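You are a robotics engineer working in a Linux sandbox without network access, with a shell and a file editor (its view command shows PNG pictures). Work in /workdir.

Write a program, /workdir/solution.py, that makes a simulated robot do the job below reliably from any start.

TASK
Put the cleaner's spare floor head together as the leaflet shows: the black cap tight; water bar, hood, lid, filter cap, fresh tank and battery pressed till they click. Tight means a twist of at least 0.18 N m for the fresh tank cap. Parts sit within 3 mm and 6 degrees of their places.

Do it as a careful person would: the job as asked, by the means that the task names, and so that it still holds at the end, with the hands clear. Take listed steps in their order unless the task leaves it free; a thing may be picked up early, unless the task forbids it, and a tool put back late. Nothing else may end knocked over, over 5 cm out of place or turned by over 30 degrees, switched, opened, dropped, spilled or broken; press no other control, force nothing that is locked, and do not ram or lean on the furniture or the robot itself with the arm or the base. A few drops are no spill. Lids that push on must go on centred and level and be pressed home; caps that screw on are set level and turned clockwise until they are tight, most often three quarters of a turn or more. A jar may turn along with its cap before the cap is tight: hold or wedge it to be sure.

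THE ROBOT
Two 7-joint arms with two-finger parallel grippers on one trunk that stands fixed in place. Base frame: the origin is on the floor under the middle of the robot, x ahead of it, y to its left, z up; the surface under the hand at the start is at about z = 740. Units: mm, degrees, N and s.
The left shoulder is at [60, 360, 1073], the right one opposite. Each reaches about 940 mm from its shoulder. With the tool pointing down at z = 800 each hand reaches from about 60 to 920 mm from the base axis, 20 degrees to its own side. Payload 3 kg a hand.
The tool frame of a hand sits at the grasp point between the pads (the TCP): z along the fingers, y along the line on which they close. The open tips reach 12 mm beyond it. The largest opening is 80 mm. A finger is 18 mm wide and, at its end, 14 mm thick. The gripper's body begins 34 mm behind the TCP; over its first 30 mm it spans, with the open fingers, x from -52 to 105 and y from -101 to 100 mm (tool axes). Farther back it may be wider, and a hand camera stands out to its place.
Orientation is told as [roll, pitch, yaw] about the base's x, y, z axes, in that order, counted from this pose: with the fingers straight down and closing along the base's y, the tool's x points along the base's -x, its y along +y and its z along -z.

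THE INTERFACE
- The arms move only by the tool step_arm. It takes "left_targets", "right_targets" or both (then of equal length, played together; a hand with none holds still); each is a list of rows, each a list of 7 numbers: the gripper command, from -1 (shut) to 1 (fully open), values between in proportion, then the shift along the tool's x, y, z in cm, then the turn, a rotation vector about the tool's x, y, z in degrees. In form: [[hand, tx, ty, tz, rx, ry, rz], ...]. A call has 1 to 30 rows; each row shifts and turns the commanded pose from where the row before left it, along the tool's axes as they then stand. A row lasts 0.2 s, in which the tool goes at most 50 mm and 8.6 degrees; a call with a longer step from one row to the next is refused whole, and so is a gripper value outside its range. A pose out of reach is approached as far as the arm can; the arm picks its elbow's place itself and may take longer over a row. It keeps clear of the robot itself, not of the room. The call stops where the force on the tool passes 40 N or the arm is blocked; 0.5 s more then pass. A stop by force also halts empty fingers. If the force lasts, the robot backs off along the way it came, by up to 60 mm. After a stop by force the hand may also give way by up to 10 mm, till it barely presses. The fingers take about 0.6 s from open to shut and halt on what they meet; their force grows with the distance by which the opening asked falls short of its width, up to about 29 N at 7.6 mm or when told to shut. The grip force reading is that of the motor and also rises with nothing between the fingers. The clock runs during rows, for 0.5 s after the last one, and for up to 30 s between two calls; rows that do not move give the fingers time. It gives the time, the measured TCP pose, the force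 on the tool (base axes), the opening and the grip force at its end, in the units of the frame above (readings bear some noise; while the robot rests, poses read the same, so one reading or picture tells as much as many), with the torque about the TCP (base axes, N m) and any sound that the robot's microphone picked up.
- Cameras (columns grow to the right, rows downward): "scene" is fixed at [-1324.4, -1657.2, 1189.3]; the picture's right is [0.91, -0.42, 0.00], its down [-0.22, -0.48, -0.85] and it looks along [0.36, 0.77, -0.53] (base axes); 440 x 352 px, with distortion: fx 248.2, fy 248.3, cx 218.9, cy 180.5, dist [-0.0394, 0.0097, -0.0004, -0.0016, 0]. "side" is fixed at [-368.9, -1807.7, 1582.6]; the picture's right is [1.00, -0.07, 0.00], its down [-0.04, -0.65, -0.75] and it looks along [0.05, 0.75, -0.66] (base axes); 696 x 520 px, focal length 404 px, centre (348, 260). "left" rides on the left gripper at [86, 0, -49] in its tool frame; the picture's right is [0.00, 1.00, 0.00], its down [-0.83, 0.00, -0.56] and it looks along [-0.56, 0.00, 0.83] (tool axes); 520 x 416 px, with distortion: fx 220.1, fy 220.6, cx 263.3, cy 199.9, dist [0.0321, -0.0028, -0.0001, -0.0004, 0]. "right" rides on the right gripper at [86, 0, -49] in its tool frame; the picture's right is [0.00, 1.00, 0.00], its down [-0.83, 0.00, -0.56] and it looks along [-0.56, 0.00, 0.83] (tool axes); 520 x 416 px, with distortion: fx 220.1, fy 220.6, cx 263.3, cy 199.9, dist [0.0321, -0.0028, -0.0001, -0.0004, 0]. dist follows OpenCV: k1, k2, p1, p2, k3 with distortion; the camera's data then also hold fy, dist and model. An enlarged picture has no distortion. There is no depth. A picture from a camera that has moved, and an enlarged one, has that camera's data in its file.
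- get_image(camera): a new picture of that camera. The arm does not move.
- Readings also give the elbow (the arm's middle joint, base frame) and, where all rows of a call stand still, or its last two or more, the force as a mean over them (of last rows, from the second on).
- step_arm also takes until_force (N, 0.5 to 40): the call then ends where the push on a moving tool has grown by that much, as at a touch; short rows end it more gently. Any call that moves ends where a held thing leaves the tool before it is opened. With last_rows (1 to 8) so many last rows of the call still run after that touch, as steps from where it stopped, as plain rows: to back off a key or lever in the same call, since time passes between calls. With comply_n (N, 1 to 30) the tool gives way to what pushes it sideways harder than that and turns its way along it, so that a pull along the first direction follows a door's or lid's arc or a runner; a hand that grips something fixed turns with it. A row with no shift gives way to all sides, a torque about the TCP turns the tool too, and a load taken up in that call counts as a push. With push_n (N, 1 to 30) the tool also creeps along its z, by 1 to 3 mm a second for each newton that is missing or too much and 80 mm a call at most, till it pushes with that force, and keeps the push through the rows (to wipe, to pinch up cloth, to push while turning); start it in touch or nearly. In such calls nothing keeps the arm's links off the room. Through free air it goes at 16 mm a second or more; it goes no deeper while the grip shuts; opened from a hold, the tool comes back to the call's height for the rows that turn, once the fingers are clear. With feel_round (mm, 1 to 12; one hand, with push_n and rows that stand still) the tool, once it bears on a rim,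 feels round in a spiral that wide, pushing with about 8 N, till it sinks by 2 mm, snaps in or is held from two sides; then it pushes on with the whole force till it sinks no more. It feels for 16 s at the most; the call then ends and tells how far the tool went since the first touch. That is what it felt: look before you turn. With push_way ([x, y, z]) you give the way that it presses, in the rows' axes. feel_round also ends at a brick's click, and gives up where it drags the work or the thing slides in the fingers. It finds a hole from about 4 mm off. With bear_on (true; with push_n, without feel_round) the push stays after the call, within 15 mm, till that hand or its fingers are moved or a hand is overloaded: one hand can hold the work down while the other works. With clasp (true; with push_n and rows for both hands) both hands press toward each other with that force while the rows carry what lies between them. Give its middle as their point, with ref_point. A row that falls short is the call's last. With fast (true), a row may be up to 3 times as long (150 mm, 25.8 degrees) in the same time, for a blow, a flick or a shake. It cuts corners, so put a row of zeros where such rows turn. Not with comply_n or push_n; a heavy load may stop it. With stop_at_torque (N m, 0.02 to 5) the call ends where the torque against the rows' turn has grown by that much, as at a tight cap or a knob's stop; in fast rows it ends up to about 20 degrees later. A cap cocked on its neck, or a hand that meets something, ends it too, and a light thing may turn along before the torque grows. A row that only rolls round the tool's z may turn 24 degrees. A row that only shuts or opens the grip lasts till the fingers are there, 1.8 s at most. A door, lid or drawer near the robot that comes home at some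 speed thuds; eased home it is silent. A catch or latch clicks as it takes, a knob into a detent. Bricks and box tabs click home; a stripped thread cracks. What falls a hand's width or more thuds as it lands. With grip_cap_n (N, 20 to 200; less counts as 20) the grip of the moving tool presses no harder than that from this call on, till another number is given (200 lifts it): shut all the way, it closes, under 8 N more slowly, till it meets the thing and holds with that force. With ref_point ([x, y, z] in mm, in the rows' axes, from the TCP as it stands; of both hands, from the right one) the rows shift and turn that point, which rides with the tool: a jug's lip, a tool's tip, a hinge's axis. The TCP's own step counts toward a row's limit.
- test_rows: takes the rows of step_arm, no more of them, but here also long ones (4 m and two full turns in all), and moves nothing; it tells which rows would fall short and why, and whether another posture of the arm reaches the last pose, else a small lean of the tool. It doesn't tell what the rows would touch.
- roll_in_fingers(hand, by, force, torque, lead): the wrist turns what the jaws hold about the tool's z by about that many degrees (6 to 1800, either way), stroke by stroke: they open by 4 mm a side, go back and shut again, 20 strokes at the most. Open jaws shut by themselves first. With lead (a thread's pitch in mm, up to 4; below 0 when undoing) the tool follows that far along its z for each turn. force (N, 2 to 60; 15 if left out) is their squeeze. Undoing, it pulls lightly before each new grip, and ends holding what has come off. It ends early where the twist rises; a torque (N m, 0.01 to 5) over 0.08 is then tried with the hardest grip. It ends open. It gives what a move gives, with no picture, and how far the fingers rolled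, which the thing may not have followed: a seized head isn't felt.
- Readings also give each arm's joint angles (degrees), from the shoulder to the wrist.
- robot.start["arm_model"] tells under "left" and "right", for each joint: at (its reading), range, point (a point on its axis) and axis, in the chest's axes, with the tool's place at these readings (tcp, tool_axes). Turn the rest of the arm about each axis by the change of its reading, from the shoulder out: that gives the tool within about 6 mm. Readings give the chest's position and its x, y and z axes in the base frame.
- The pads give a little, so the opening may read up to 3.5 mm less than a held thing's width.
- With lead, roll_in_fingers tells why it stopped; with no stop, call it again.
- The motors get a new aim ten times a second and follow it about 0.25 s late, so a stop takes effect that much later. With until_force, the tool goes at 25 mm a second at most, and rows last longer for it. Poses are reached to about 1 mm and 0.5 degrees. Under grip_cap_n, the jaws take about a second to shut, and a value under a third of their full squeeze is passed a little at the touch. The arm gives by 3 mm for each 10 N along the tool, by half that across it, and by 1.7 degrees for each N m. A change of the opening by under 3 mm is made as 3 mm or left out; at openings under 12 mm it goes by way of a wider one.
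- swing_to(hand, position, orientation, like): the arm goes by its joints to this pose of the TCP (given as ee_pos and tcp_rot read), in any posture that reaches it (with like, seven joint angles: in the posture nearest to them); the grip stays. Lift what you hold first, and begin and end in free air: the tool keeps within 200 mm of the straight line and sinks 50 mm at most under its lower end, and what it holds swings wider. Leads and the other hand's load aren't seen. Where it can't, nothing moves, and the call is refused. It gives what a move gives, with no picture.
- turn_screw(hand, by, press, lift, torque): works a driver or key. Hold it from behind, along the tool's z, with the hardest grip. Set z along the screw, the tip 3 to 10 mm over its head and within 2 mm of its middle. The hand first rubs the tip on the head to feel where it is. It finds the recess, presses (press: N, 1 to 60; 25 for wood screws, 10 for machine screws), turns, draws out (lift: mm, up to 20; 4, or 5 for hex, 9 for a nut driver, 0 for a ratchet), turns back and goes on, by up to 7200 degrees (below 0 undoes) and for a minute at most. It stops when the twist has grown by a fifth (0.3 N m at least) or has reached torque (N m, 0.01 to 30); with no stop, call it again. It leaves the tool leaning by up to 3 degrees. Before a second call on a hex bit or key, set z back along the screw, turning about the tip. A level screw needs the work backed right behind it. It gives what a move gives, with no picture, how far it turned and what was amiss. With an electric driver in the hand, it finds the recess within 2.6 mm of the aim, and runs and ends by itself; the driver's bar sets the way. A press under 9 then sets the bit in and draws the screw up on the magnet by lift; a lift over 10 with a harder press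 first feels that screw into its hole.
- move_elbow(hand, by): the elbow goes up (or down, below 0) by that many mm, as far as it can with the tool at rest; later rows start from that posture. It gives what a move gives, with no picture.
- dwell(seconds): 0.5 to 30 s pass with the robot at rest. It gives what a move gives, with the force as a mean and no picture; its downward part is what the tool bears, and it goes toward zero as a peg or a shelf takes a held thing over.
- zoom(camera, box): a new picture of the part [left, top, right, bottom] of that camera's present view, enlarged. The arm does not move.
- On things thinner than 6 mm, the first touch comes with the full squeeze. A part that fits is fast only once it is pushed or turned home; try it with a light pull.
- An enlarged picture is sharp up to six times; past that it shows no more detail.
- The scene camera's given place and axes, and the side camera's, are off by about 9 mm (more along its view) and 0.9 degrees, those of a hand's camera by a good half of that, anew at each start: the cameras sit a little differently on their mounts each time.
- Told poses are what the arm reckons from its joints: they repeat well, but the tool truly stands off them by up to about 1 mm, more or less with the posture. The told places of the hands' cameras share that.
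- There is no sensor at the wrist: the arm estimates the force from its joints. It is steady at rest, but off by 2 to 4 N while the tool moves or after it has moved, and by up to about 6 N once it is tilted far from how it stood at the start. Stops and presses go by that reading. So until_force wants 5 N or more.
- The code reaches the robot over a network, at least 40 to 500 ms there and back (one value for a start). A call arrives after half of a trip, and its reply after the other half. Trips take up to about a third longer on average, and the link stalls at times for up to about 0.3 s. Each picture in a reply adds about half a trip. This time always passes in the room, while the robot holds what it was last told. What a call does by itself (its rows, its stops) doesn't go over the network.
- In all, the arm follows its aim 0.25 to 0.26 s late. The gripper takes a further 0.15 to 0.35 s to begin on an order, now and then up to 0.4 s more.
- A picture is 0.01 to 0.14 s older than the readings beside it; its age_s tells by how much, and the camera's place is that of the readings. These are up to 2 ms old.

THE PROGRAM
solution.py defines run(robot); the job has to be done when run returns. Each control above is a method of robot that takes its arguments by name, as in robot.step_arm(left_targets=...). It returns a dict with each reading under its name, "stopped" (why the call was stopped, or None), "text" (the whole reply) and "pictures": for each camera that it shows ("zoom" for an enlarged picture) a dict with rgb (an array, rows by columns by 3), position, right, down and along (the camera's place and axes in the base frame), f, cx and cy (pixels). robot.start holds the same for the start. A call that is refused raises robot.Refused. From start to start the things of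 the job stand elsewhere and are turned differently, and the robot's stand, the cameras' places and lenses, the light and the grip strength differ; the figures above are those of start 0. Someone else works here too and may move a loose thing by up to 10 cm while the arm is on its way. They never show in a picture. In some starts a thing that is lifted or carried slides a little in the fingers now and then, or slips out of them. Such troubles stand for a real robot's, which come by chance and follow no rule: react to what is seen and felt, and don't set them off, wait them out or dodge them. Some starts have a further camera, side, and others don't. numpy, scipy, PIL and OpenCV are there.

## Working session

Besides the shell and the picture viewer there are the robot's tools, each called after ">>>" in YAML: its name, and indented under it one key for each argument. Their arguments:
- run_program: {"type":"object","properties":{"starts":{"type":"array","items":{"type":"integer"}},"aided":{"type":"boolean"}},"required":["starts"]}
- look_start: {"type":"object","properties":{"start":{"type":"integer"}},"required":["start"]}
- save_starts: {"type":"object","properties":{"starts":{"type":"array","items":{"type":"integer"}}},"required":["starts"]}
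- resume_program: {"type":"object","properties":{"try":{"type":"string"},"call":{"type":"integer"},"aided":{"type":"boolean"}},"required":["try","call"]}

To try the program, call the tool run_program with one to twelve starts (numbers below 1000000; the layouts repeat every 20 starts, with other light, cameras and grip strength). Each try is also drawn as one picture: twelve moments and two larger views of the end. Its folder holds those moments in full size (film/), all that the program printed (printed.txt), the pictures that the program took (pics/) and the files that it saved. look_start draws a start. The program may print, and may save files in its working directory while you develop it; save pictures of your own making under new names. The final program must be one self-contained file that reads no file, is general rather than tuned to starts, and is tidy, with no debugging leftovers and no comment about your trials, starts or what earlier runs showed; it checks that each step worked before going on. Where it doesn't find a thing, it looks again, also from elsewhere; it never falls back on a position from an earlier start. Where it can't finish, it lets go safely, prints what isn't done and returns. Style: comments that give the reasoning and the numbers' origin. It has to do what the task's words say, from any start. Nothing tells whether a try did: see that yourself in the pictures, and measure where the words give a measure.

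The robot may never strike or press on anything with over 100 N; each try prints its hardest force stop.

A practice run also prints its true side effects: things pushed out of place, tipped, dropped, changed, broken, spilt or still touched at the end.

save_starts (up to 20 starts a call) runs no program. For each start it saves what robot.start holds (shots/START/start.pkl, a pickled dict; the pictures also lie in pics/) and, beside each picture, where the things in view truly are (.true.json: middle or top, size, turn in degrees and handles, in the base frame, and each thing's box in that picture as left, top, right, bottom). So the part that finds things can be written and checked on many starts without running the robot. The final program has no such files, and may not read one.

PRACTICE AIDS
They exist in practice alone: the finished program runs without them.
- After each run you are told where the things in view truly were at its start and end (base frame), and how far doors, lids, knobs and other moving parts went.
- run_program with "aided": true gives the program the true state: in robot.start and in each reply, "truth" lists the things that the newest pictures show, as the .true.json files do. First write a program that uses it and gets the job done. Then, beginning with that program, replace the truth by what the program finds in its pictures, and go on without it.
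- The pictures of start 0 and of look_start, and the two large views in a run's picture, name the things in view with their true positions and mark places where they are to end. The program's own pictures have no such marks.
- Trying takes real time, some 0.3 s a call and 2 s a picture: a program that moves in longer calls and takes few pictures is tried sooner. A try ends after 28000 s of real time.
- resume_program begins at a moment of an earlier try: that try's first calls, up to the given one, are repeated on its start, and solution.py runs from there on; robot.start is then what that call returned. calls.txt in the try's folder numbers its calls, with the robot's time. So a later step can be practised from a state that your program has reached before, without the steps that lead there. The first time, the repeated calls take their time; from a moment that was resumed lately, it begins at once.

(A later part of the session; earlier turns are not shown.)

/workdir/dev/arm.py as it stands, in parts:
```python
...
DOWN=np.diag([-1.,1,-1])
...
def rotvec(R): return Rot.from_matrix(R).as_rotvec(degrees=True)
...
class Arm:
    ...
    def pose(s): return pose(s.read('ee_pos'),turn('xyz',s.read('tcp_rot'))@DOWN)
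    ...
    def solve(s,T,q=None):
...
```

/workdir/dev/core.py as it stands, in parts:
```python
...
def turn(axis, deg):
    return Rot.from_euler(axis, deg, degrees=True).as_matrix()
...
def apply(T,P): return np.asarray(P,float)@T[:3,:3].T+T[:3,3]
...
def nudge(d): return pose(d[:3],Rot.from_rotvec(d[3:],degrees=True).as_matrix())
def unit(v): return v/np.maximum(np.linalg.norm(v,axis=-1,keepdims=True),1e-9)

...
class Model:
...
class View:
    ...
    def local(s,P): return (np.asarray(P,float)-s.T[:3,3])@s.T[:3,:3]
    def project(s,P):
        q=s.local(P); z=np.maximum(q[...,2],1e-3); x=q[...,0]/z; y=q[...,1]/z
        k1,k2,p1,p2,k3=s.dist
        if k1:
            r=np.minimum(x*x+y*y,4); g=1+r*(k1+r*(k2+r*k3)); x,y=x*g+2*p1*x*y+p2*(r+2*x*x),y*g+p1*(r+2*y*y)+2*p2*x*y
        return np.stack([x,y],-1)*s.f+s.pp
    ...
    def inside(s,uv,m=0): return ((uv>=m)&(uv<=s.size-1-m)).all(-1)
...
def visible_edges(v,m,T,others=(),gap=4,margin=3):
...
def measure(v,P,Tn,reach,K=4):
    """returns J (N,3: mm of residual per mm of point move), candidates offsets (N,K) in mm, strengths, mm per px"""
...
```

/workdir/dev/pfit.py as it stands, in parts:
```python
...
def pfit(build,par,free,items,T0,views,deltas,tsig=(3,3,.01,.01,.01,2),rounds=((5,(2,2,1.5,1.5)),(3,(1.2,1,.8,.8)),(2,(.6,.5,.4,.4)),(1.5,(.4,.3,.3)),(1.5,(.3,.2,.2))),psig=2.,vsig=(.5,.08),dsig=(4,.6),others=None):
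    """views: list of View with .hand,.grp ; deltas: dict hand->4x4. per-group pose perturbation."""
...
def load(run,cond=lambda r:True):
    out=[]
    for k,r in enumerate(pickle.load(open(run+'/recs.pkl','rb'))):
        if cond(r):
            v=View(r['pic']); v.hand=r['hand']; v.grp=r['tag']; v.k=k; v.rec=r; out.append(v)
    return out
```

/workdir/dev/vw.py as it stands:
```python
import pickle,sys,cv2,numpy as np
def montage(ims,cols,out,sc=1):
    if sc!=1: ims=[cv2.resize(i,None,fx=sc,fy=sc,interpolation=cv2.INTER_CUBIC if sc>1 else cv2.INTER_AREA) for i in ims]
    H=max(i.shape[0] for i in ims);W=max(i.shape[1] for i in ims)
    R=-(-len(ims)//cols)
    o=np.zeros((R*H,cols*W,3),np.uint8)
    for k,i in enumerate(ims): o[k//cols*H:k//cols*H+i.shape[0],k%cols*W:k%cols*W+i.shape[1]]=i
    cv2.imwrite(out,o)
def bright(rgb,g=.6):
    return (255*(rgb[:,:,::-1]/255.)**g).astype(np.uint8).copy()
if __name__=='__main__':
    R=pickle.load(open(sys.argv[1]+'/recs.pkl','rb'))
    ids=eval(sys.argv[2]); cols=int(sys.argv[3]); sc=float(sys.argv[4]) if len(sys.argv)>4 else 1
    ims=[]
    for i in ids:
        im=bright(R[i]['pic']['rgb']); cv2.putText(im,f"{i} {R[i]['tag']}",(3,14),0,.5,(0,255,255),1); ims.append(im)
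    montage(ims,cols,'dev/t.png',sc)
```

>>> run_program:
  starts: [111,113,115,116,117,119]
  aided: true

```text
start 111: the program ran to its end; ended at 30 s after 31 calls; force stops 0; side effects: none; picture: runs/009_start111/film.png
truly, at the start (base frame, mm): floor head chassis middle [447.0, 158.0, 778.0], turned 4.0 degrees; rear wheel middle [623.0, 477.0, 766.0], turned -90.0 degrees; short roller middle [381.0, 409.0, 767.0], turned -90.0 degrees; lint comb middle [519.0, 409.0, 758.0], turned -90.0 degrees; rear wheel middle [692.0, 505.0, 762.0], turned -14.0 degrees; short roller middle [458.0, 409.0, 767.0], turned -90.0 degrees; lint comb middle [561.0, 409.0, 758.0], turned -90.0 degrees; small dirty-water tank middle [591.0, -87.0, 783.0], turned -89.0 degrees; dirt basket middle [595.0, -265.0, 777.0], turned -89.0 degrees; red float middle [412.0, -147.0, 756.0], turned -89.0 degrees; foam filter middle [411.0, -81.0, 755.0], turned -89.0 degrees; inlet sieve middle [409.0, -198.0, 755.0], turned 157.0 degrees; water bar middle [356.0, -180.0, 757.0], turned -89.0 degrees; roller hood middle [502.0, 550.0, 763.0], turned 0.0 degrees; dirty tank lid middle [467.0, -267.0, 757.0], turned -89.0 degrees; filter cap middle [483.0, -82.0, 757.0], turned -89.0 degrees
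truly, at the end (base frame, mm): floor head chassis middle [447.0, 158.0, 778.0], turned 4.0 degrees; rear wheel middle [623.0, 477.0, 766.0], turned -90.0 degrees; short roller middle [381.0, 409.0, 767.0], turned -90.0 degrees; lint comb middle [519.0, 409.0, 758.0], turned -90.0 degrees; rear wheel middle [692.0, 505.0, 762.0], turned -14.0 degrees; short roller middle [458.0, 409.0, 767.0], turned -90.0 degrees; lint comb middle [561.0, 409.0, 758.0], turned -90.0 degrees; small dirty-water tank middle [591.0, -87.0, 783.0], turned -89.0 degrees; dirt basket middle [595.0, -265.0, 777.0], turned -89.0 degrees; red float middle [412.0, -147.0, 756.0], turned -89.0 degrees; foam filter middle [411.0, -81.0, 755.0], turned -89.0 degrees; inlet sieve middle [409.0, -198.0, 755.0], turned 157.0 degrees; water bar middle [356.0, -180.0, 757.0], turned -89.0 degrees; roller hood middle [502.0, 550.0, 763.0], turned 0.0 degrees; dirty tank lid middle [467.0, -267.0, 757.0], turned -89.0 degrees; filter cap middle [483.0, -82.0, 757.0], turned -89.0 degrees

start 113: the program ran to its end; ended at 31 s after 31 calls; force stops 0; side effects: none; picture: runs/009_start113/film.png
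truly, at the start (base frame, mm): floor head chassis middle [445.0, -5.0, 778.0], turned -88.0 degrees; rear wheel middle [573.0, 327.0, 766.0], turned -90.0 degrees; short roller middle [331.0, 259.0, 767.0], turned -90.0 degrees; lint comb middle [469.0, 259.0, 758.0], turned -90.0 degrees; rear wheel middle [645.0, 272.0, 762.0], turned 162.0 degrees; short roller middle [408.0, 259.0, 767.0], turned -90.0 degrees; lint comb middle [511.0, 259.0, 758.0], turned -90.0 degrees; small dirty-water tank middle [550.0, -239.0, 783.0], turned -90.0 degrees; dirt basket middle [552.0, -417.0, 777.0], turned -90.0 degrees; red float middle [378.0, -311.0, 756.0], turned 107.0 degrees; foam filter middle [370.0, -231.0, 755.0], turned -90.0 degrees; inlet sieve middle [360.0, -361.0, 755.0], turned -90.0 degrees; water bar middle [314.0, -329.0, 757.0], turned -90.0 degrees; roller hood middle [452.0, 400.0, 763.0], turned 0.0 degrees; dirty tank lid middle [424.0, -417.0, 757.0], turned -90.0 degrees; filter cap middle [442.0, -233.0, 757.0], turned -90.0 degrees
truly, at the end (base frame, mm): floor head chassis middle [445.0, -5.0, 778.0], turned -88.0 degrees; rear wheel middle [573.0, 327.0, 766.0], turned -90.0 degrees; short roller middle [331.0, 259.0, 767.0], turned -90.0 degrees; lint comb middle [469.0, 259.0, 758.0], turned -90.0 degrees; rear wheel middle [645.0, 272.0, 762.0], turned 162.0 degrees; short roller middle [408.0, 259.0, 767.0], turned -90.0 degrees; lint comb middle [511.0, 259.0, 758.0], turned -90.0 degrees; small dirty-water tank middle [550.0, -239.0, 783.0], turned -90.0 degrees; dirt basket middle [552.0, -417.0, 777.0], turned -90.0 degrees; red float middle [378.0, -311.0, 756.0], turned 107.0 degrees; foam filter middle [370.0, -231.0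, 755.0], turned -90.0 degrees; inlet sieve middle [360.0, -361.0, 755.0], turned -90.0 degrees; water bar middle [314.0, -329.0, 757.0], turned -90.0 degrees; roller hood middle [452.0, 400.0, 763.0], turned 0.0 degrees; dirty tank lid middle [424.0, -417.0, 757.0], turned -90.0 degrees; filter cap middle [442.0, -233.0, 757.0], turned -90.0 degrees

start 115: the program ran to its end; ended at 37 s after 31 calls; force stops 0; side effects: none; picture: runs/009_start115/film.png
truly, at the start (base frame, mm): floor head chassis middle [480.0, 167.0, 778.0], turned -90.0 degrees; rear wheel middle [699.0, 416.0, 762.0], turned 15.0 degrees; short roller middle [381.0, 409.0, 767.0], turned -90.0 degrees; lint comb middle [519.0, 409.0, 758.0], turned -90.0 degrees; rear wheel middle [698.0, 522.0, 762.0], turned -97.0 degrees; short roller middle [458.0, 409.0, 767.0], turned -90.0 degrees; lint comb middle [561.0, 409.0, 758.0], turned -90.0 degrees; small dirty-water tank middle [600.0, -75.0, 783.0], turned -90.0 degrees; dirt basket middle [602.0, -253.0, 777.0], turned -90.0 degrees; red float middle [420.0, -133.0, 756.0], turned -90.0 degrees; foam filter middle [420.0, -67.0, 755.0], turned -90.0 degrees; inlet sieve middle [410.0, -197.0, 755.0], turned -90.0 degrees; water bar middle [364.0, -165.0, 757.0], turned -90.0 degrees; roller hood middle [502.0, 550.0, 763.0], turned 0.0 degrees; dirty tank lid middle [474.0, -253.0, 757.0], turned -90.0 degrees; filter cap middle [492.0, -69.0, 757.0], turned -90.0 degrees
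truly, at the end (base frame, mm): floor head chassis middle [480.0, 167.0, 778.0], turned -90.0 degrees; rear wheel middle [699.0, 416.0, 762.0], turned 15.0 degrees; short roller middle [381.0, 409.0, 767.0], turned -90.0 degrees; lint comb middle [519.0, 409.0, 758.0], turned -90.0 degrees; rear wheel middle [698.0, 522.0, 762.0], turned -97.0 degrees; short roller middle [458.0, 409.0, 767.0], turned -90.0 degrees; lint comb middle [561.0, 409.0, 758.0], turned -90.0 degrees; small dirty-water tank middle [600.0, -75.0, 783.0], turned -90.0 degrees; dirt basket middle [602.0, -253.0, 777.0], turned -90.0 degrees; red float middle [420.0, -133.0, 756.0], turned -90.0 degrees; foam filter middle [420.0, -67.0, 755.0], turned -90.0 degrees; inlet sieve middle [410.0, -197.0, 755.0], turned -90.0 degrees; water bar middle [364.0, -165.0, 757.0], turned -90.0 degrees; roller hood middle [502.0, 550.0, 763.0], turned 0.0 degrees; dirty tank lid middle [474.0, -253.0, 757.0], turned -90.0 degrees; filter cap middle [492.0, -69.0, 757.0], turned -90.0 degrees

start 116: the program ran to its end; ended at 33 s after 31 calls; force stops 0; side effects: none; picture: runs/009_start116/film.png
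truly, at the start (base frame, mm): floor head chassis middle [478.0, 48.0, 778.0], turned -96.0 degrees; rear wheel middle [694.0, 307.0, 762.0], turned -143.0 degrees; short roller middle [381.0, 309.0, 767.0], turned -90.0 degrees; lint comb middle [519.0, 309.0, 758.0], turned -90.0 degrees; rear wheel middle [700.0, 399.0, 762.0], turned 37.0 degrees; short roller middle [458.0, 309.0, 767.0], turned -90.0 degrees; lint comb middle [561.0, 309.0, 758.0], turned -90.0 degrees; small dirty-water tank middle [581.0, -175.0, 783.0], turned -84.0 degrees; dirt basket middle [601.0, -352.0, 777.0], turned -84.0 degrees; red float middle [408.0, -251.0, 756.0], turned -84.0 degrees; foam filter middle [401.0, -186.0, 755.0], turned -84.0 degrees; inlet sieve middle [404.0, -316.0, 755.0], turned -84.0 degrees; water bar middle [351.0, -306.0, 757.0], turned 96.0 degrees; roller hood middle [502.0, 450.0, 763.0], turned 0.0 degrees; dirty tank lid middle [474.0, -365.0, 757.0], turned -84.0 degrees; filter cap middle [473.0, -180.0, 757.0], turned -84.0 degrees
truly, at the end (base frame, mm): floor head chassis middle [478.0, 48.0, 778.0], turned -96.0 degrees; rear wheel middle [694.0, 307.0, 762.0], turned -143.0 degrees; short roller middle [381.0, 309.0, 767.0], turned -90.0 degrees; lint comb middle [519.0, 309.0, 758.0], turned -90.0 degrees; rear wheel middle [700.0, 399.0, 762.0], turned 37.0 degrees; short roller middle [458.0, 309.0, 767.0], turned -90.0 degrees; lint comb middle [561.0, 309.0, 758.0], turned -90.0 degrees; small dirty-water tank middle [581.0, -175.0, 783.0], turned -84.0 degrees; dirt basket middle [601.0, -352.0, 777.0], turned -84.0 degrees; red float middle [408.0, -251.0, 756.0], turned -84.0 degrees; foam filter middle [401.0, -186.0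, 755.0], turned -84.0 degrees; inlet sieve middle [404.0, -316.0, 755.0], turned -84.0 degrees; water bar middle [351.0, -306.0, 757.0], turned 96.0 degrees; roller hood middle [502.0, 450.0, 763.0], turned 0.0 degrees; dirty tank lid middle [474.0, -365.0, 757.0], turned -84.0 degrees; filter cap middle [473.0, -180.0, 757.0], turned -84.0 degrees

start 117: the program ran to its end; ended at 36 s after 31 calls; force stops 0; side effects: none; picture: runs/009_start117/film.png
truly, at the start (base frame, mm): floor head chassis middle [441.0, 148.0, 778.0], turned -96.0 degrees; rear wheel middle [576.0, 480.0, 766.0], turned -90.0 degrees; lint comb middle [472.0, 412.0, 758.0], turned -90.0 degrees; rear wheel middle [576.0, 426.0, 766.0], turned -90.0 degrees; short roller middle [411.0, 412.0, 767.0], turned -90.0 degrees; lint comb middle [514.0, 412.0, 758.0], turned -90.0 degrees; small dirty-water tank middle [715.0, -141.0, 779.0], turned -173.0 degrees; dirt basket middle [535.0, -268.0, 777.0], turned -92.0 degrees; foam filter middle [359.0, -76.0, 755.0], turned -92.0 degrees; water bar middle [300.0, -172.0, 757.0], turned -92.0 degrees; roller hood middle [455.0, 553.0, 763.0], turned 0.0 degrees; dirty tank lid middle [407.0, -264.0, 757.0], turned -92.0 degrees; filter cap middle [431.0, -80.0, 757.0], turned -92.0 degrees; small fresh-water tank middle [536.0, -150.0, 770.0], turned 159.0 degrees; fresh tank cap middle [672.0, 479.0, 754.0], turned 146.0 degrees; battery pack middle [430.0, -168.0, 768.0], turned -92.0 degrees
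truly, at the end (base frame, mm): floor head chassis middle [441.0, 148.0, 778.0], turned -96.0 degrees; rear wheel middle [576.0, 480.0, 766.0], turned -90.0 degrees; short roller middle [334.0, 412.0, 767.0], turned -90.0 degrees; lint comb middle [472.0, 412.0, 758.0], turned -90.0 degrees; rear wheel middle [576.0, 426.0, 766.0], turned -90.0 degrees; short roller middle [411.0, 412.0, 767.0], turned -90.0 degrees; lint comb middle [514.0, 412.0, 758.0], turned -90.0 degrees; small dirty-water tank middle [715.0, -141.0, 779.0], turned -173.0 degrees; dirt basket middle [535.0, -268.0, 777.0], turned -92.0 degrees; red float middle [344.0, -141.0, 756.0], turned 97.0 degrees; foam filter middle [359.0, -76.0, 755.0], turned -92.0 degrees; inlet sieve middle [345.0, -205.0, 755.0], turned -92.0 degrees; water bar middle [300.0, -172.0, 757.0], turned -92.0 degrees; roller hood middle [455.0, 553.0, 763.0], turned 0.0 degrees; dirty tank lid middle [407.0, -264.0, 757.0], turned -92.0 degrees; filter cap middle [431.0, -80.0, 757.0], turned -92.0 degrees

start 119: the program ran to its end; ended at 31 s after 31 calls; force stops 0; side effects: none; picture: runs/009_start119/film.png
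truly, at the start (base frame, mm): floor head chassis middle [618.0, 44.0, 778.0], turned -89.0 degrees; rear wheel middle [723.0, 377.0, 766.0], turned -90.0 degrees; short roller middle [481.0, 309.0, 767.0], turned -90.0 degrees; lint comb middle [619.0, 309.0, 758.0], turned -90.0 degrees; rear wheel middle [800.0, 395.0, 762.0], turned -71.0 degrees; short roller middle [558.0, 309.0, 767.0], turned -90.0 degrees; lint comb middle [661.0, 309.0, 758.0], turned -90.0 degrees; small dirty-water tank middle [700.0, -182.0, 783.0], turned -85.0 degrees; dirt basket middle [717.0, -359.0, 777.0], turned -85.0 degrees; red float middle [525.0, -255.0, 756.0], turned -85.0 degrees; foam filter middle [520.0, -189.0, 755.0], turned -85.0 degrees; inlet sieve middle [521.0, -319.0, 755.0], turned -85.0 degrees; water bar middle [442.0, -289.0, 755.0], turned -100.0 degrees; roller hood middle [602.0, 450.0, 763.0], turned 0.0 degrees; dirty tank lid middle [589.0, -370.0, 757.0], turned -85.0 degrees; filter cap middle [592.0, -185.0, 757.0], turned -85.0 degrees
truly, at the end (base frame, mm): floor head chassis middle [618.0, 44.0, 778.0], turned -89.0 degrees; rear wheel middle [723.0, 377.0, 766.0], turned -90.0 degrees; short roller middle [481.0, 309.0, 767.0], turned -90.0 degrees; lint comb middle [619.0, 309.0, 758.0], turned -90.0 degrees; rear wheel middle [800.0, 395.0, 762.0], turned -71.0 degrees; short roller middle [558.0, 309.0, 767.0], turned -90.0 degrees; lint comb middle [661.0, 309.0, 758.0], turned -90.0 degrees; small dirty-water tank middle [700.0, -182.0, 783.0], turned -85.0 degrees; dirt basket middle [717.0, -359.0, 777.0], turned -85.0 degrees; red float middle [525.0, -255.0, 756.0], turned -85.0 degrees; foam filter middle [520.0, -189.0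, 755.0], turned -85.0 degrees; inlet sieve middle [521.0, -319.0, 755.0], turned -85.0 degrees; water bar middle [442.0, -289.0, 755.0], turned -100.0 degrees; roller hood middle [602.0, 450.0, 763.0], turned 0.0 degrees; dirty tank lid middle [589.0, -370.0, 757.0], turned -85.0 degrees; filter cap middle [592.0, -185.0, 757.0], turned -85.0 degrees
```

```bash
cd /workdir && python3 - <<'E'
import sys; sys.path.insert(0,'dev')
from vw import *
ims=[]
for s in ('008_start100','008_start107','009_start119'):
    R=pickle.load(open(f'runs/{s}/recs.pkl','rb'))
    ims+=[r['pic']['rgb'][:,:,::-1] for r in R if r['tag'][0]=='s']
montage(ims,6,'dev/t.png',.66)
E
```

```text
(no output)
```

View /workdir/dev/t.png

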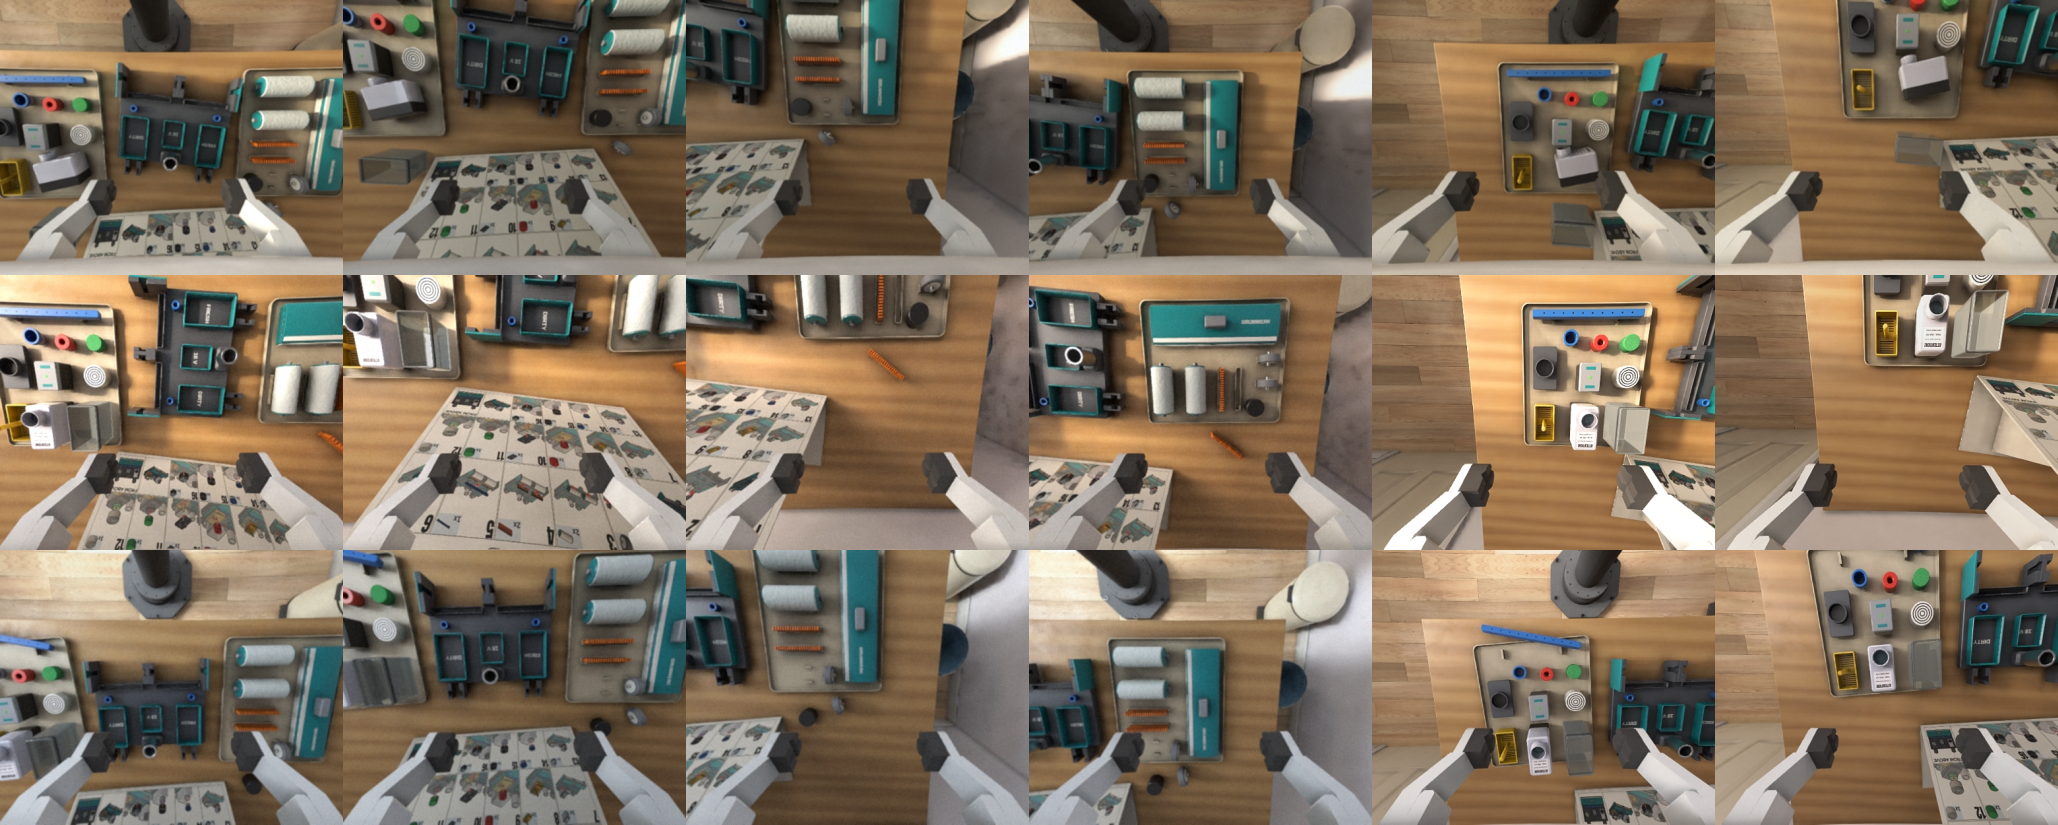

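```bash
cd /workdir && cat > dev/data.py <<'E'
import glob,pickle,sys; sys.path.insert(0,'/workdir/dev')
from arm import *
from vw import montage,bright
RUNS={int(p.split('start')[1]):p for p in sorted(glob.glob('/workdir/runs/00[89]_start*'))}
def recs(n): return pickle.load(open((RUNS[n] if isinstance(n,int) else glob.glob('/workdir/runs/'+n+'*')[0])+'/recs.pkl','rb'))
def truth(n):
    import json
    return json.load(open(f'/workdir/shots/{n%20}/pics/000_left.true.json'))['things']
def vec(T): return np.round(np.r_[T[:3,3],rotvec(T[:3,:3])],2)
def tool(r): return pose(r['pos'],turn('xyz',r['rot'])@DOWN)
E
cat > dev/cal1.py <<'E'
from data import *
import pfit as pf, m_parts, io, contextlib
out={}
for n in range(100,106):
    R=recs(n); t=truth(n)[0]; T=pose((*t['centre'][:2],740),turn('z',t['yaw']))
    views=[]
    for r in R:
        if r['tag'][0]=='c' and r['zoom']:
            v=View(r['pic']); v.hand=r['hand']; v.grp=r['tag']; views.append(v)
    D={'left':np.eye(4),'right':np.eye(4)}
    # coarse: camera shift by grid search
    m=Model(m_parts.chassis)
    for h in D:
        best=[]
        vs=[v for v in views if v.hand==h]; ms=[]
        for v in vs:
            i=visible_edges(v,m,T,gap=8); J,off,w,px=measure(v,apply(T,m.P[i]),m.T[i]@T[:3,:3].T,16,K=8); ms.append((-J@v.T[:3,:3],off,w))
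        J,off,w=[np.concatenate(x) for x in zip(*ms)]
        g=np.arange(-12,13,1.5); S=np.stack(np.meshgrid(g,g,g),-1).reshape(-1,3)
        sc=[(w*np.exp(-(off-(J@s)[:,None])**2/2/1.2**2)).max(1).mean() for s in S]
        D[h]=pose(S[np.argmax(sc)])
    with contextlib.redirect_stdout(io.StringIO()) as f:
        _,T2,gp=pf.pfit(lambda p:m_parts.chassis,{},[],None,T,views,D,tsig=(2,2,.01,.01,.01,1),rounds=((4,(1.5,1.5,1.2,1.2)),(3,(1.2,1,.8,.8)),(2,(.6,.5,.4,.4)),(1.5,(.4,.3,.3)),(1.5,(.3,.3,.3))),vsig=(.5,.06),dsig=(5,.6))
    print(n,f.getvalue().split('\n')[4],t['centre'],t['yaw'],vec(T2),{h:vec(D[h]) for h in D})
    print('   ',np.std([vec(g) for g in gp.values()],0).round(2))
    for h in D: out[n,h]=D[h]
pickle.dump(out,open('dev/cal_chassis.pkl','wb'))
E
time python3 dev/cal1.py
```

```text
100 round 1.5 27453 0.476 [528.0, 106.0, 778.0] -97.0 [ 5.2737e+02  1.0626e+02  7.4000e+02  0.0000e+00  1.0000e-02 -9.7090e+01] {'left': array([  3.43,  -1.29, -12.86,   0.45,   0.44,   0.3 ]), 'right': array([ 4.9 ,  6.69, -0.14, -0.34,  0.3 ,  0.11])}
    [0.26 0.29 0.27 0.04 0.03 0.02]
101 round 1.5 27920 0.581 [518.0, 59.0, 778.0] 2.0 [518.9   59.58 740.     0.     0.     2.47] {'left': array([ 1.9 ,  1.47, -4.28, -0.37, -0.42, -0.08]), 'right': array([ 6.1 , -6.98, -7.24, -0.08, -0.08, -0.03])}
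    [0.37 0.39 0.24 0.03 0.01 0.02]
102 round 1.5 27484 0.532 [476.0, 153.0, 778.0] 99.0 [477.09 152.91 740.     0.     0.    98.98] {'left': array([ 3.54,  4.4 , -6.16, -0.32, -0.62,  0.26]), 'right': array([-2.47, -4.75, -0.96, -0.04,  0.13, -0.59])}
    [0.42 0.35 0.18 0.02 0.02 0.01]
103 round 1.5 27467 0.542 [500.0, 145.0, 778.0] 98.0 [ 4.9888e+02  1.4511e+02  7.4000e+02 -0.0000e+00 -1.0000e-02  9.7330e+01] {'left': array([ 5.01,  3.36, -8.11,  0.14, -0.24,  0.01]), 'right': array([ 2.09,  1.72,  4.8 , -0.09,  0.25, -0.25])}
    [0.39 0.38 0.29 0.04 0.03 0.01]
104 round 1.5 27267 0.567 [461.0, 94.0, 778.0] -93.0 [ 4.6162e+02  9.4320e+01  7.4000e+02  0.0000e+00 -1.0000e-02 -9.3130e+01] {'left': array([ 0.38, -0.71,  1.14, -0.26,  0.41, -0.02]), 'right': array([-3.48,  1.25, -0.57, -0.32,  0.27,  0.48])}
    [0.1  0.2  0.26 0.04 0.03 0.02]
105 round 1.5 26910 0.517 [515.0, 99.0, 778.0] -96.0 [ 5.1519e+02  9.8800e+01  7.4000e+02  0.0000e+00 -1.0000e-02 -9.5400e+01] {'left': array([-3.88,  1.73,  5.57, -0.21,  0.09,  0.02]), 'right': array([ 1.1 ,  1.34, -0.39, -0.78,  0.11,  0.39])}
    [0.41 0.31 0.22 0.04 0.02 0.02]
real	0m46.450s
user	0m59.065s
sys	0m0.481s
```

```bash
cd /workdir && python3 - <<'E'
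import sys; sys.path.insert(0,'dev')
from data import *
R=recs('005')
ims=[]
for i in (79,88):
    im=cv2.resize(bright(R[i]['pic']['rgb'],.8),None,fx=2,fy=2,interpolation=cv2.INTER_CUBIC)
    for x in range(0,1040,100): cv2.line(im,(x,0),(x,12),(0,0,255)); cv2.putText(im,str(x//2),(x,24),0,.4,(0,0,255))
    for y in range(0,834,100): cv2.line(im,(0,y),(12,y),(0,0,255)); cv2.putText(im,str(y//2),(14,y),0,.4,(0,0,255))
    ims.append(im); print(R[i]['box'],R[i]['w'])
montage(ims,2,'dev/t.png')
E
```

```text
[212, 250, 420, 416] 79.9
[212, 250, 420, 416] 0.0
```

View /workdir/dev/t.png

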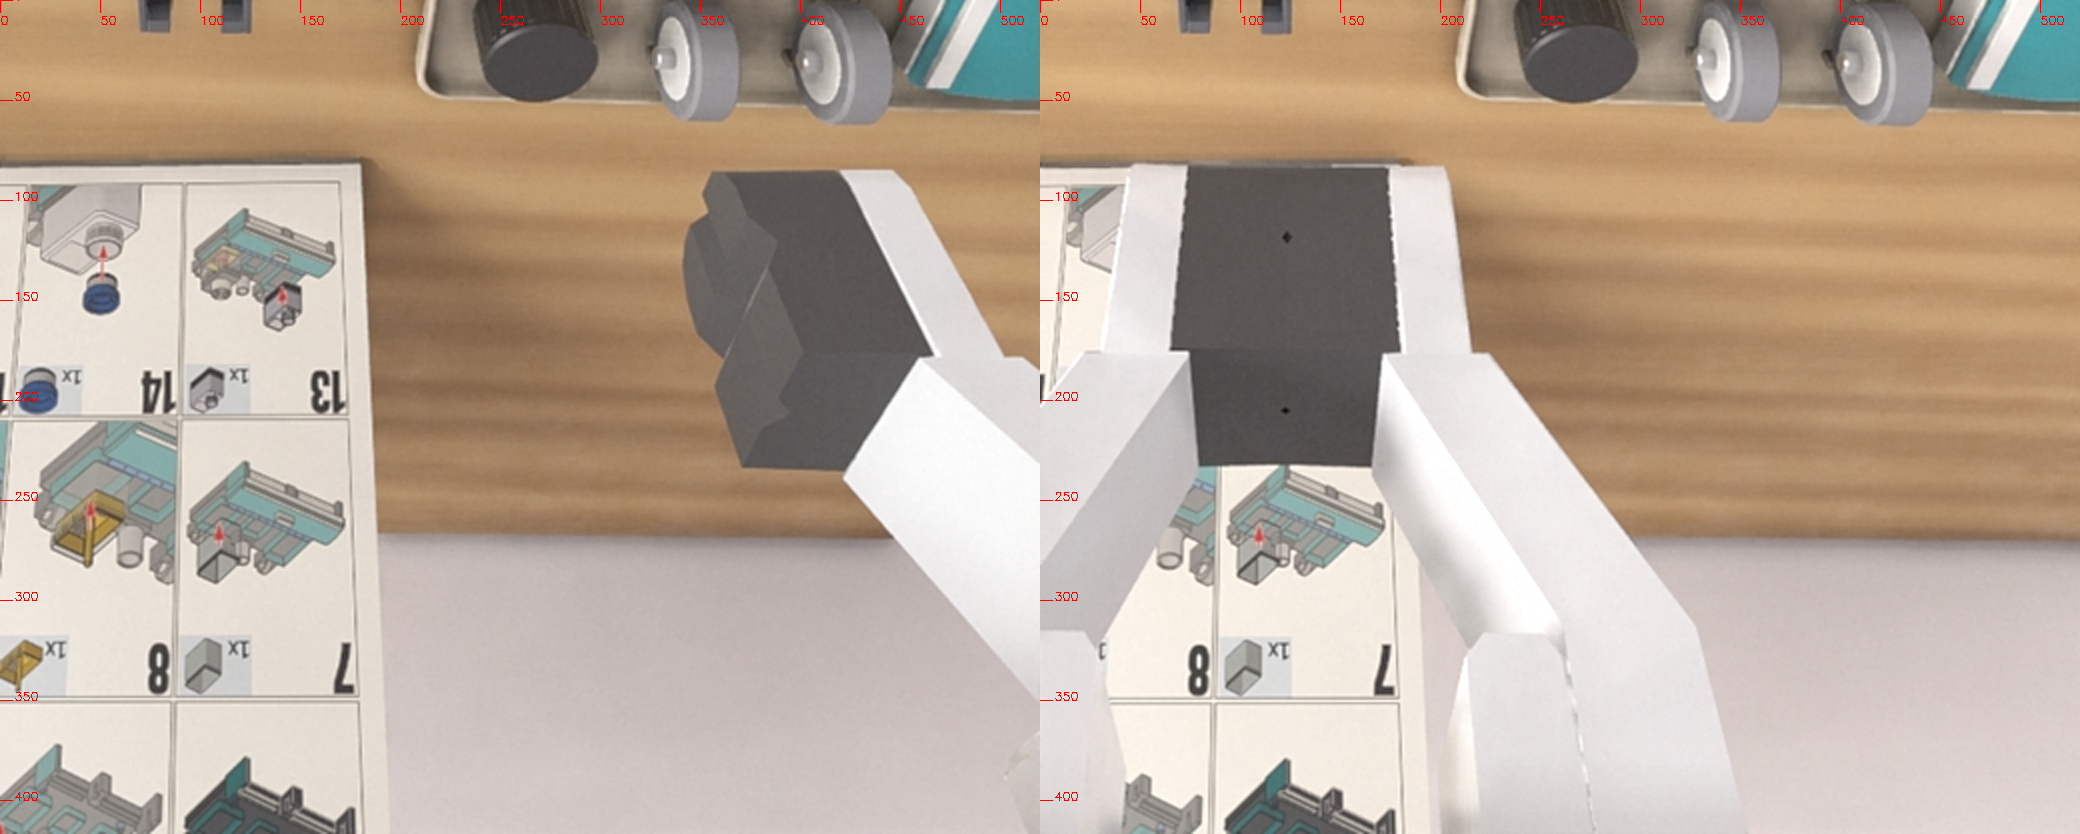

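```bash
cd /workdir && python3 - <<'E'
import sys; sys.path.insert(0,'dev')
from data import *
np.set_printoptions(suppress=True,precision=2)
R=recs('005'); D=nudge(np.array([0,-2.3,-0.5,0.15,0.28,-0.45]))
NOM=pose((86,0,-49),turn('xyz',[-34.23,0,90]))
def v(i):
    w=View(R[i]['pic'],D); full=View(R[77]['pic']); w.T=NOM@inv(full.told)@w.told@D if 0 else inv(tool(R[i]))@w.T; return w
a,b=v(79),v(88)
print(vec(inv(NOM)@inv(tool(R[77]))@View(R[77]['pic']).told), vec(inv(View(R[77]['pic']).told)@View(R[79]['pic']).told), a.f,a.pp)
pts=dict(B=((420,85),(173,83.5)),A=((446.5,85),(201,83.5)),A2=((455,93.5),(204.5,91)),D=((467,178),(180.5,176)),E=((501.5,178.5),(215,176.5)),E2=((511,179),(224.5,177)),H=((460,179),(172,177)),F=((422,239),(166.5,236)),G=((371.5,233),(123,232.5)))
for k,(p,q) in pts.items():
    A=np.zeros((3,3));y=np.zeros(3)
    for w,u,o in((a,p,40),(b,q,0)):
        r=w.ray(u)[0]; M=np.eye(3)-np.outer(r,r); A+=M; y+=M@(w.c-[0,o,0])
    print(k,np.linalg.solve(A,y))
for k,u,x in(('K',(328.5,314),10.4),('K2',(352.5,415),10.5),('M',(220.5,318),-10),('N',(222,316.5),10),('N2',(252,317.5),10)):
    r=b.ray(u)[0]; print(k,b.c+r*(x-b.c[0])/r[0])
# told camera against the told tool over many records
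for n in (100,103):
    print(np.array([vec(inv(NOM)@inv(tool(r))@View(r['pic']).told) for r in recs(n) if not r['zoom']]))
E
```

```text
[-0.65  0.41  0.64 -0.   -0.08 -0.03] [ 0.  0.  0.  0. -0.  0.] [557.2 557.2] [ 129.3 -117. ]
B [10.01  7.13  8.74]
A [ 9.59 11.74  9.08]
A2 [10.06 12.07  7.25]
D [ 9.99  7.22 -6.34]
E [ 9.99 12.04 -6.38]
E2 [ 9.95 13.36 -6.42]
H [10.26  6.   -6.63]
F [-7.39  6.06 -6.58]
G [-9.42 -0.77 -5.04]
K [ 10.4   23.07 -22.5 ]
K2 [ 10.5   22.96 -31.15]
M [-10.    13.49 -16.32]
N [ 10.    10.8  -22.67]
N2 [ 10.    14.25 -22.75]
[[ 0.31 -1.1   0.46  0.03  0.07  0.  ]
 [ 0.67 -1.18  0.34  0.03  0.03  0.02]
 [ 0.21 -1.55  0.48  0.03  0.11  0.  ]
 [ 0.23 -1.33  0.73  0.    0.09  0.01]
 [-0.67  0.81  0.92  0.07 -0.12 -0.05]
 [-1.15 -0.53  0.33  0.12  0.04  0.04]
 [ 0.36 -1.37  0.    0.05  0.05  0.05]
 [ 1.05 -0.1   0.74 -0.07  0.05  0.01]
 [-0.9  -0.5   0.26  0.03  0.1  -0.01]
 [-0.7  -0.63  0.64  0.05  0.09 -0.05]
 [-0.45 -0.43  0.33  0.11  0.02 -0.02]
 [-0.54 -1.12  0.23 -0.02  0.03  0.02]
 [ 0.45 -1.19  0.43 -0.05 -0.01  0.01]
 [ 0.45 -0.32  0.57  0.04 -0.05 -0.06]]
[[ 1.09 -0.79  0.72 -0.03  0.04  0.07]
 [ 0.81 -1.21  0.54 -0.05 -0.04  0.01]
 [ 0.7  -0.83  0.41  0.02 -0.02  0.03]
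 [ 0.7  -0.61  0.35 -0.01  0.    0.09]
 [-1.41  0.25  0.91  0.09 -0.05 -0.01]
 [-0.51 -0.82  0.26  0.06 -0.02  0.01]
 [ 0.98 -0.86  0.55  0.02 -0.07  0.09]
 [ 0.74  0.5   0.88  0.04 -0.03  0.04]
 [-0.29 -0.63  0.44 -0.08 -0.01  0.11]
 [-0.13 -0.49  0.57 -0.08 -0.03  0.02]
 [-0.69 -0.24  0.94 -0.05  0.05  0.05]
 [-0.09 -0.64 -0.13 -0.05 -0.07  0.03]
 [ 0.64 -0.28  0.37 -0.02 -0.08  0.02]
 [ 0.51  0.46  0.6   0.02 -0.06  0.06]]
```

```bash
cd /workdir && cat >> dev/data.py <<'E'
np.set_printoptions(suppress=True,precision=2,linewidth=200)
NOM=pose((86,0,-49),turn('xyz',[-34.23,0,90]))
def view(r,D=np.eye(4),local=False):
    v=View(r['pic']); v.told=NOM if local else tool(r)@NOM; v.T=v.told@D; v.hand=r['hand']; v.grp=r['tag']; v.rec=r; return v
E
sed -i "s/v=View(r\['pic'\]); v.hand=r\['hand'\]; v.grp=r\['tag'\]; views.append(v)/views.append(view(r))/; s/vsig=(.5,.06)/vsig=(.5,.08)/" dev/cal1.py; python3 dev/cal1.py
cat > dev/cal2.py <<'E'
from data import *
CC=pickle.load(open('dev/cal_chassis.pkl','rb'))
SEG=np.array([[(8.8,2,9.6),(8.8,12,9.6)],[(8.8,8,8.5),(8.8,8,-5)],[(8.8,6.8,-5.8),(-8,6.8,-5.8)],[(-8.8,1,-5.6),(-8.8,6,-5.6)],[(8.8,12.9,7),(8.8,12.9,-5)],
 [(9,14.6,-6.5),(9.3,23.5,-21)],[(-8.6,7.2,-6.5),(-10,13.5,-15)],[(9.3,24,-23),(9.4,24,-29)]],float)
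def fpoints(SEG,w):
    P,Tn,I,U,S=[],[],[],[],[]
    for k,(a,b) in enumerate(SEG):
        t=np.linspace(.05,.95,10)
        for s in(1,-1):
            P.append((a+t[:,None]*(b-a)+[0,w/2,0])*[1,s,1]); Tn+=[unit(b-a)*[1,s,1]]*10; I+=[k]*10; U+=list(t); S+=[s]*10
    return np.concatenate(P),np.array(Tn),np.array(I),np.array(U),np.array(S)
cams={}
for n in RUNS:
    for r in recs(n):
        if r['tag'].startswith('finger'): cams.setdefault((n,r['hand']),[]).append(view(r,local=True))
def coarse(vs):
    ms=[]
    for v in vs:
        P,Tn,*_=fpoints(SEG,v.rec['w']); ok=v.inside(v.project(P),3); J,off,w,px=measure(v,P[ok],Tn[ok],17,K=12); ms.append((-J@v.T[:3,:3],off,w))
    J,off,w=[np.concatenate(x).astype(np.float32) for x in zip(*ms)]
    g=np.arange(-15,15.1,1.5); S=np.stack(np.meshgrid(g,g,g),-1).reshape(-1,3).astype(np.float32)
    sc=np.array([(w*np.exp(-(off-(J@s)[:,None])**2/2/1.**2)).max(1).mean() for s in S])
    return pose(S[np.argmax(sc)]),sc.max()
D={}
for c,vs in cams.items():
    D[c],s=coarse(vs)
keys=list(cams); ns=SEG.size; M=ns+6*len(keys); S0=SEG.copy()
for reach,sig in((3,(1.5,1.2,1,1)),(2,(.8,.6,.5,.5)),(1.5,(.5,.4,.3)),(1,(.3,.2,.15)),(1,(.15,.1,.1)),(1,(.1,.1,.1))):
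    Js,O,W,PX,II=[],[],[],[],[]
    for j,c in enumerate(keys):
        for v in cams[c]:
            v.T=NOM@D[c]; P,Tn,I,U,S=fpoints(SEG,v.rec['w']); ok=v.inside(v.project(P),3); P,Tn,I,U,S=[x[ok] for x in(P,Tn,I,U,S)]
            J,off,w,px=measure(v,P,Tn,reach); F=np.zeros((len(P),M)); Jl=J*np.c_[S*0+1,S,S*0+1]
            for a in range(3): F[np.arange(len(P)),I*6+a]=Jl[:,a]*(1-U); F[np.arange(len(P)),I*6+3+a]=Jl[:,a]*U
            Jc=J@v.T[:3,:3]; F[:,ns+6*j:][:,:6]=-np.c_[Jc,np.cross(v.local(P),Jc)*np.pi/180]
            Js.append(F);O.append(off);W.append(w);PX.append(px);II.append(I)
    sg=np.r_[[1.5]*ns,np.concatenate([[.6]*3+[.1]*3 if c in CC else [6]*3+[.5]*3 for c in keys])]
    d0=np.r_[(S0-SEG).ravel(),np.concatenate([vec(inv(D[c])@CC.get(c,np.eye(4))) for c in keys])]
    d,p,H=em(*[np.concatenate(x) for x in(Js,O,W,PX)],np.diag(1/sg**2),d0,sig)
    SEG=SEG+d[:ns].reshape(SEG.shape)
    for j,c in enumerate(keys): D[c]=D[c]@nudge(d[ns+6*j:][:6])
    II=np.concatenate(II); print(reach,p.mean().round(3),[p[II==k].mean().round(2) for k in range(len(SEG))])
print(SEG.reshape(-1,6))
# fingers alone
E=[]
for c in keys:
    Dc=D[c]
    for it in range(3):
        ms=[]
        for v in cams[c]:
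            v.T=NOM@Dc; P,Tn,*_=fpoints(SEG,v.rec['w']); ok=v.inside(v.project(P),3); P=P[ok]; J,off,w,px=measure(v,P,Tn[ok],1); Jc=J@v.T[:3,:3]; ms.append((-np.c_[Jc,np.cross(v.local(P),Jc)*np.pi/180],off,w,px))
        d,p,H=em(*[np.concatenate(x) for x in zip(*ms)],np.diag(1/np.array([6]*3+[.6]*3)**2),vec(inv(Dc)),(.1,.1,.1,.1)); Dc=Dc@nudge(d)
    D[c]=Dc
    if c in CC: E.append(vec(inv(CC[c])@Dc))
    print(c,vec(Dc),p.mean().round(2),E[-1] if c in CC else '')
print(np.mean(E,0),np.std(E,0),np.sqrt(np.diag(inv(H))), np.mean([vec(d) for d in D.values()],0))
pickle.dump((SEG,D),open('dev/cal_finger.pkl','wb'))
E
time python3 dev/cal2.py
```

```text
100 round 1.5 27455 0.476 [528.0, 106.0, 778.0] -97.0 [528.08 105.98 740.     0.     0.   -97.09] {'left': array([  3.27,  -1.54, -12.33,   0.49,   0.45,   0.32]), 'right': array([ 4.82,  5.93,  0.25, -0.32,  0.29,  0.1 ])}
    [0.17 0.18 0.2  0.04 0.02 0.02]
101 round 1.5 27925 0.581 [518.0, 59.0, 778.0] 2.0 [518.51  59.51 740.     0.     0.     2.42] {'left': array([ 1.97,  1.3 , -3.74, -0.35, -0.42, -0.14]), 'right': array([ 6.27, -7.26, -6.91, -0.05, -0.06, -0.03])}
    [0.2  0.18 0.13 0.04 0.02 0.04]
102 round 1.5 27497 0.531 [476.0, 153.0, 778.0] 99.0 [476.14 152.53 740.     0.     0.    98.97] {'left': array([ 3.56,  4.3 , -5.3 , -0.31, -0.62,  0.27]), 'right': array([-2.48, -5.04, -0.58, -0.03,  0.14, -0.59])}
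    [0.13 0.12 0.13 0.02 0.01 0.03]
103 round 1.5 27463 0.542 [500.0, 145.0, 778.0] 98.0 [499.28 144.79 740.    -0.    -0.    97.39] {'left': array([ 4.86,  3.15, -7.44,  0.19, -0.25, -0.01]), 'right': array([ 2.02,  1.54,  5.19, -0.12,  0.23, -0.27])}
    [0.24 0.22 0.17 0.03 0.02 0.03]
104 round 1.5 27267 0.57 [461.0, 94.0, 778.0] -93.0 [461.03  93.86 740.     0.    -0.   -93.15] {'left': array([ 0.46, -0.93,  1.63, -0.25,  0.43, -0.01]), 'right': array([-3.48,  1.02, -0.39, -0.27,  0.29,  0.48])}
    [0.12 0.32 0.22 0.05 0.04 0.04]
105 round 1.5 26922 0.517 [515.0, 99.0, 778.0] -96.0 [514.95  99.52 740.     0.    -0.   -95.41] {'left': array([-3.83,  1.61,  6.11, -0.17,  0.08,  0.02]), 'right': array([ 1.04,  1.42,  0.  , -0.75,  0.13,  0.36])}
    [0.18 0.3  0.18 0.04 0.02 0.02]
3 0.918 [np.float64(0.93), np.float64(0.96), np.float64(0.95), np.float64(0.94), np.float64(0.93), np.float64(0.89), np.float64(0.83), np.float64(0.9)]
2 0.915 [np.float64(0.92), np.float64(0.95), np.float64(0.92), np.float64(0.94), np.float64(0.93), np.float64(0.91), np.float64(0.84), np.float64(0.9)]
1.5 0.897 [np.float64(0.89), np.float64(0.93), np.float64(0.91), np.float64(0.92), np.float64(0.91), np.float64(0.89), np.float64(0.83), np.float64(0.89)]
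1 0.865 [np.float64(0.83), np.float64(0.89), np.float64(0.87), np.float64(0.92), np.float64(0.86), np.float64(0.88), np.float64(0.81), np.float64(0.87)]
1 0.847 [np.float64(0.8), np.float64(0.85), np.float64(0.86), np.float64(0.92), np.float64(0.83), np.float64(0.87), np.float64(0.78), np.float64(0.86)]
1 0.848 [np.float64(0.8), np.float64(0.86), np.float64(0.86), np.float64(0.93), np.float64(0.83), np.float64(0.87), np.float64(0.78), np.float64(0.85)]
[[  8.28   2.06   9.78   9.32  11.94   9.33]
 [ 10.77   8.04   8.55  11.07   8.01  -4.95]
 [  8.79   6.62  -7.34  -8.     6.74  -7.29]
 [ -6.61   0.99  -6.6   -6.71   5.99  -6.68]
 [ 10.85  12.93   7.02  10.98  12.93  -4.98]
 [ 11.01  13.9   -6.72  12.36  22.32 -21.39]
 [ -6.32   6.52  -7.09  -7.1   11.78 -16.24]
 [ 12.54  23.48 -23.01  12.54  23.55 -29.01]]
(100, 'left') [  3.3   -1.24 -11.42   0.47   0.37   0.25] 0.85 [ 0.03  0.31  0.9  -0.03 -0.08 -0.06]
(100, 'right') [ 5.14  6.    0.65 -0.39  0.2   0.03] 0.88 [ 0.31  0.07  0.4  -0.07 -0.1  -0.07]
(101, 'left') [ 1.77  1.52 -3.62 -0.21 -0.38 -0.15] 0.87 [-0.19  0.22  0.12  0.14  0.03 -0.01]
(101, 'right') [ 6.09 -7.16 -6.1  -0.06 -0.1   0.01] 0.92 [-0.18  0.1   0.81 -0.02 -0.04  0.04]
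(102, 'left') [ 3.78  4.41 -5.14 -0.26 -0.71  0.46] 0.89 [ 0.22  0.11  0.16  0.06 -0.09  0.18]
(102, 'right') [-2.26 -4.39 -0.51  0.06  0.05 -0.41] 0.9 [ 0.21  0.65  0.08  0.1  -0.09  0.18]
(103, 'left') [ 4.66  3.43 -7.11  0.14 -0.21  0.05] 0.89 [-0.2   0.27  0.33 -0.05  0.04  0.06]
(103, 'right') [ 1.74  2.03  5.13 -0.07  0.26 -0.38] 0.87 [-0.28  0.49 -0.06  0.05  0.03 -0.11]
(104, 'left') [-0.16 -0.63  1.94 -0.16  0.5  -0.35] 0.87 [-0.63  0.29  0.31  0.09  0.07 -0.34]
(104, 'right') [-3.52  1.7  -0.71 -0.29  0.3   0.16] 0.88 [-0.03  0.68 -0.31 -0.02  0.01 -0.31]
(105, 'left') [-3.67  1.88  6.39 -0.03  0.04  0.08] 0.87 [ 0.16  0.27  0.28  0.14 -0.04  0.07]
(105, 'right') [ 1.76  1.9   0.17 -0.62 -0.02  0.46] 0.88 [ 0.72  0.48  0.17  0.13 -0.15  0.1 ]
(106, 'left') [  3.45  -2.17 -12.34  -0.6   -0.09  -0.14] 0.83 
(106, 'right') [ 2.52  1.76 12.41  0.01 -0.   -0.09] 0.18 
(107, 'left') [-1.84  3.01  1.16  0.18 -0.1   0.35] 0.84 
(107, 'right') [-4.86 -2.94  5.15 -0.08 -0.62 -0.31] 0.88 
(108, 'left') [ 3.47 -6.56 -4.46  0.05 -0.11  0.39] 0.86 
(108, 'right') [-2.95  1.94  0.99  0.11  0.49 -0.51] 0.89 
(109, 'left') [-1.33  0.1   7.78  0.32 -0.2   0.01] 0.82 
(109, 'right') [-3.3   1.08 -0.84 -0.34  0.27 -0.02] 0.92 
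(111, 'left') [ 2.82 -1.5   7.03  0.17  0.14 -0.05] 0.85 
(111, 'right') [-5.1   1.23 -1.49  0.11  0.39 -0.03] 0.91 
(113, 'left') [-1.52  2.18  2.47 -0.66 -0.14  0.34] 0.88 
(113, 'right') [-1.28  2.24 -0.48 -0.1  -0.04 -0.01] 0.9 
(115, 'left') [-5.75  1.77 -6.52  0.09  0.37 -0.37] 0.88 
(115, 'right') [-2.8   2.02  4.02  0.17 -0.03  0.16] 0.87 
(116, 'left') [ 1.65 -4.67 -0.42 -0.23  0.16  0.  ] 0.9 
(116, 'right') [ 2.79 -6.68  0.53  0.11  0.37 -0.31] 0.82 
(117, 'left') [ 1.35  4.79 -2.29 -0.51 -0.48 -0.08] 0.82 
(117, 'right') [-0.93 -1.75  0.34  0.23  0.21 -0.41] 0.9 
(119, 'left') [ 0.96 -0.39 -0.16 -0.15 -0.04  0.36] 0.82 
(119, 'right') [-4.91  2.63  1.2   0.01 -0.21  0.1 ] 0.9 
[ 0.01  0.33  0.27  0.04 -0.03 -0.02] [0.33 0.2  0.32 0.07 0.07 0.16] [0.22 0.38 0.26 0.27 0.12 0.07] [ 0.03  0.24 -0.2  -0.08  0.02 -0.01]
real	0m12.150s
user	0m12.926s
sys	0m0.320s
```

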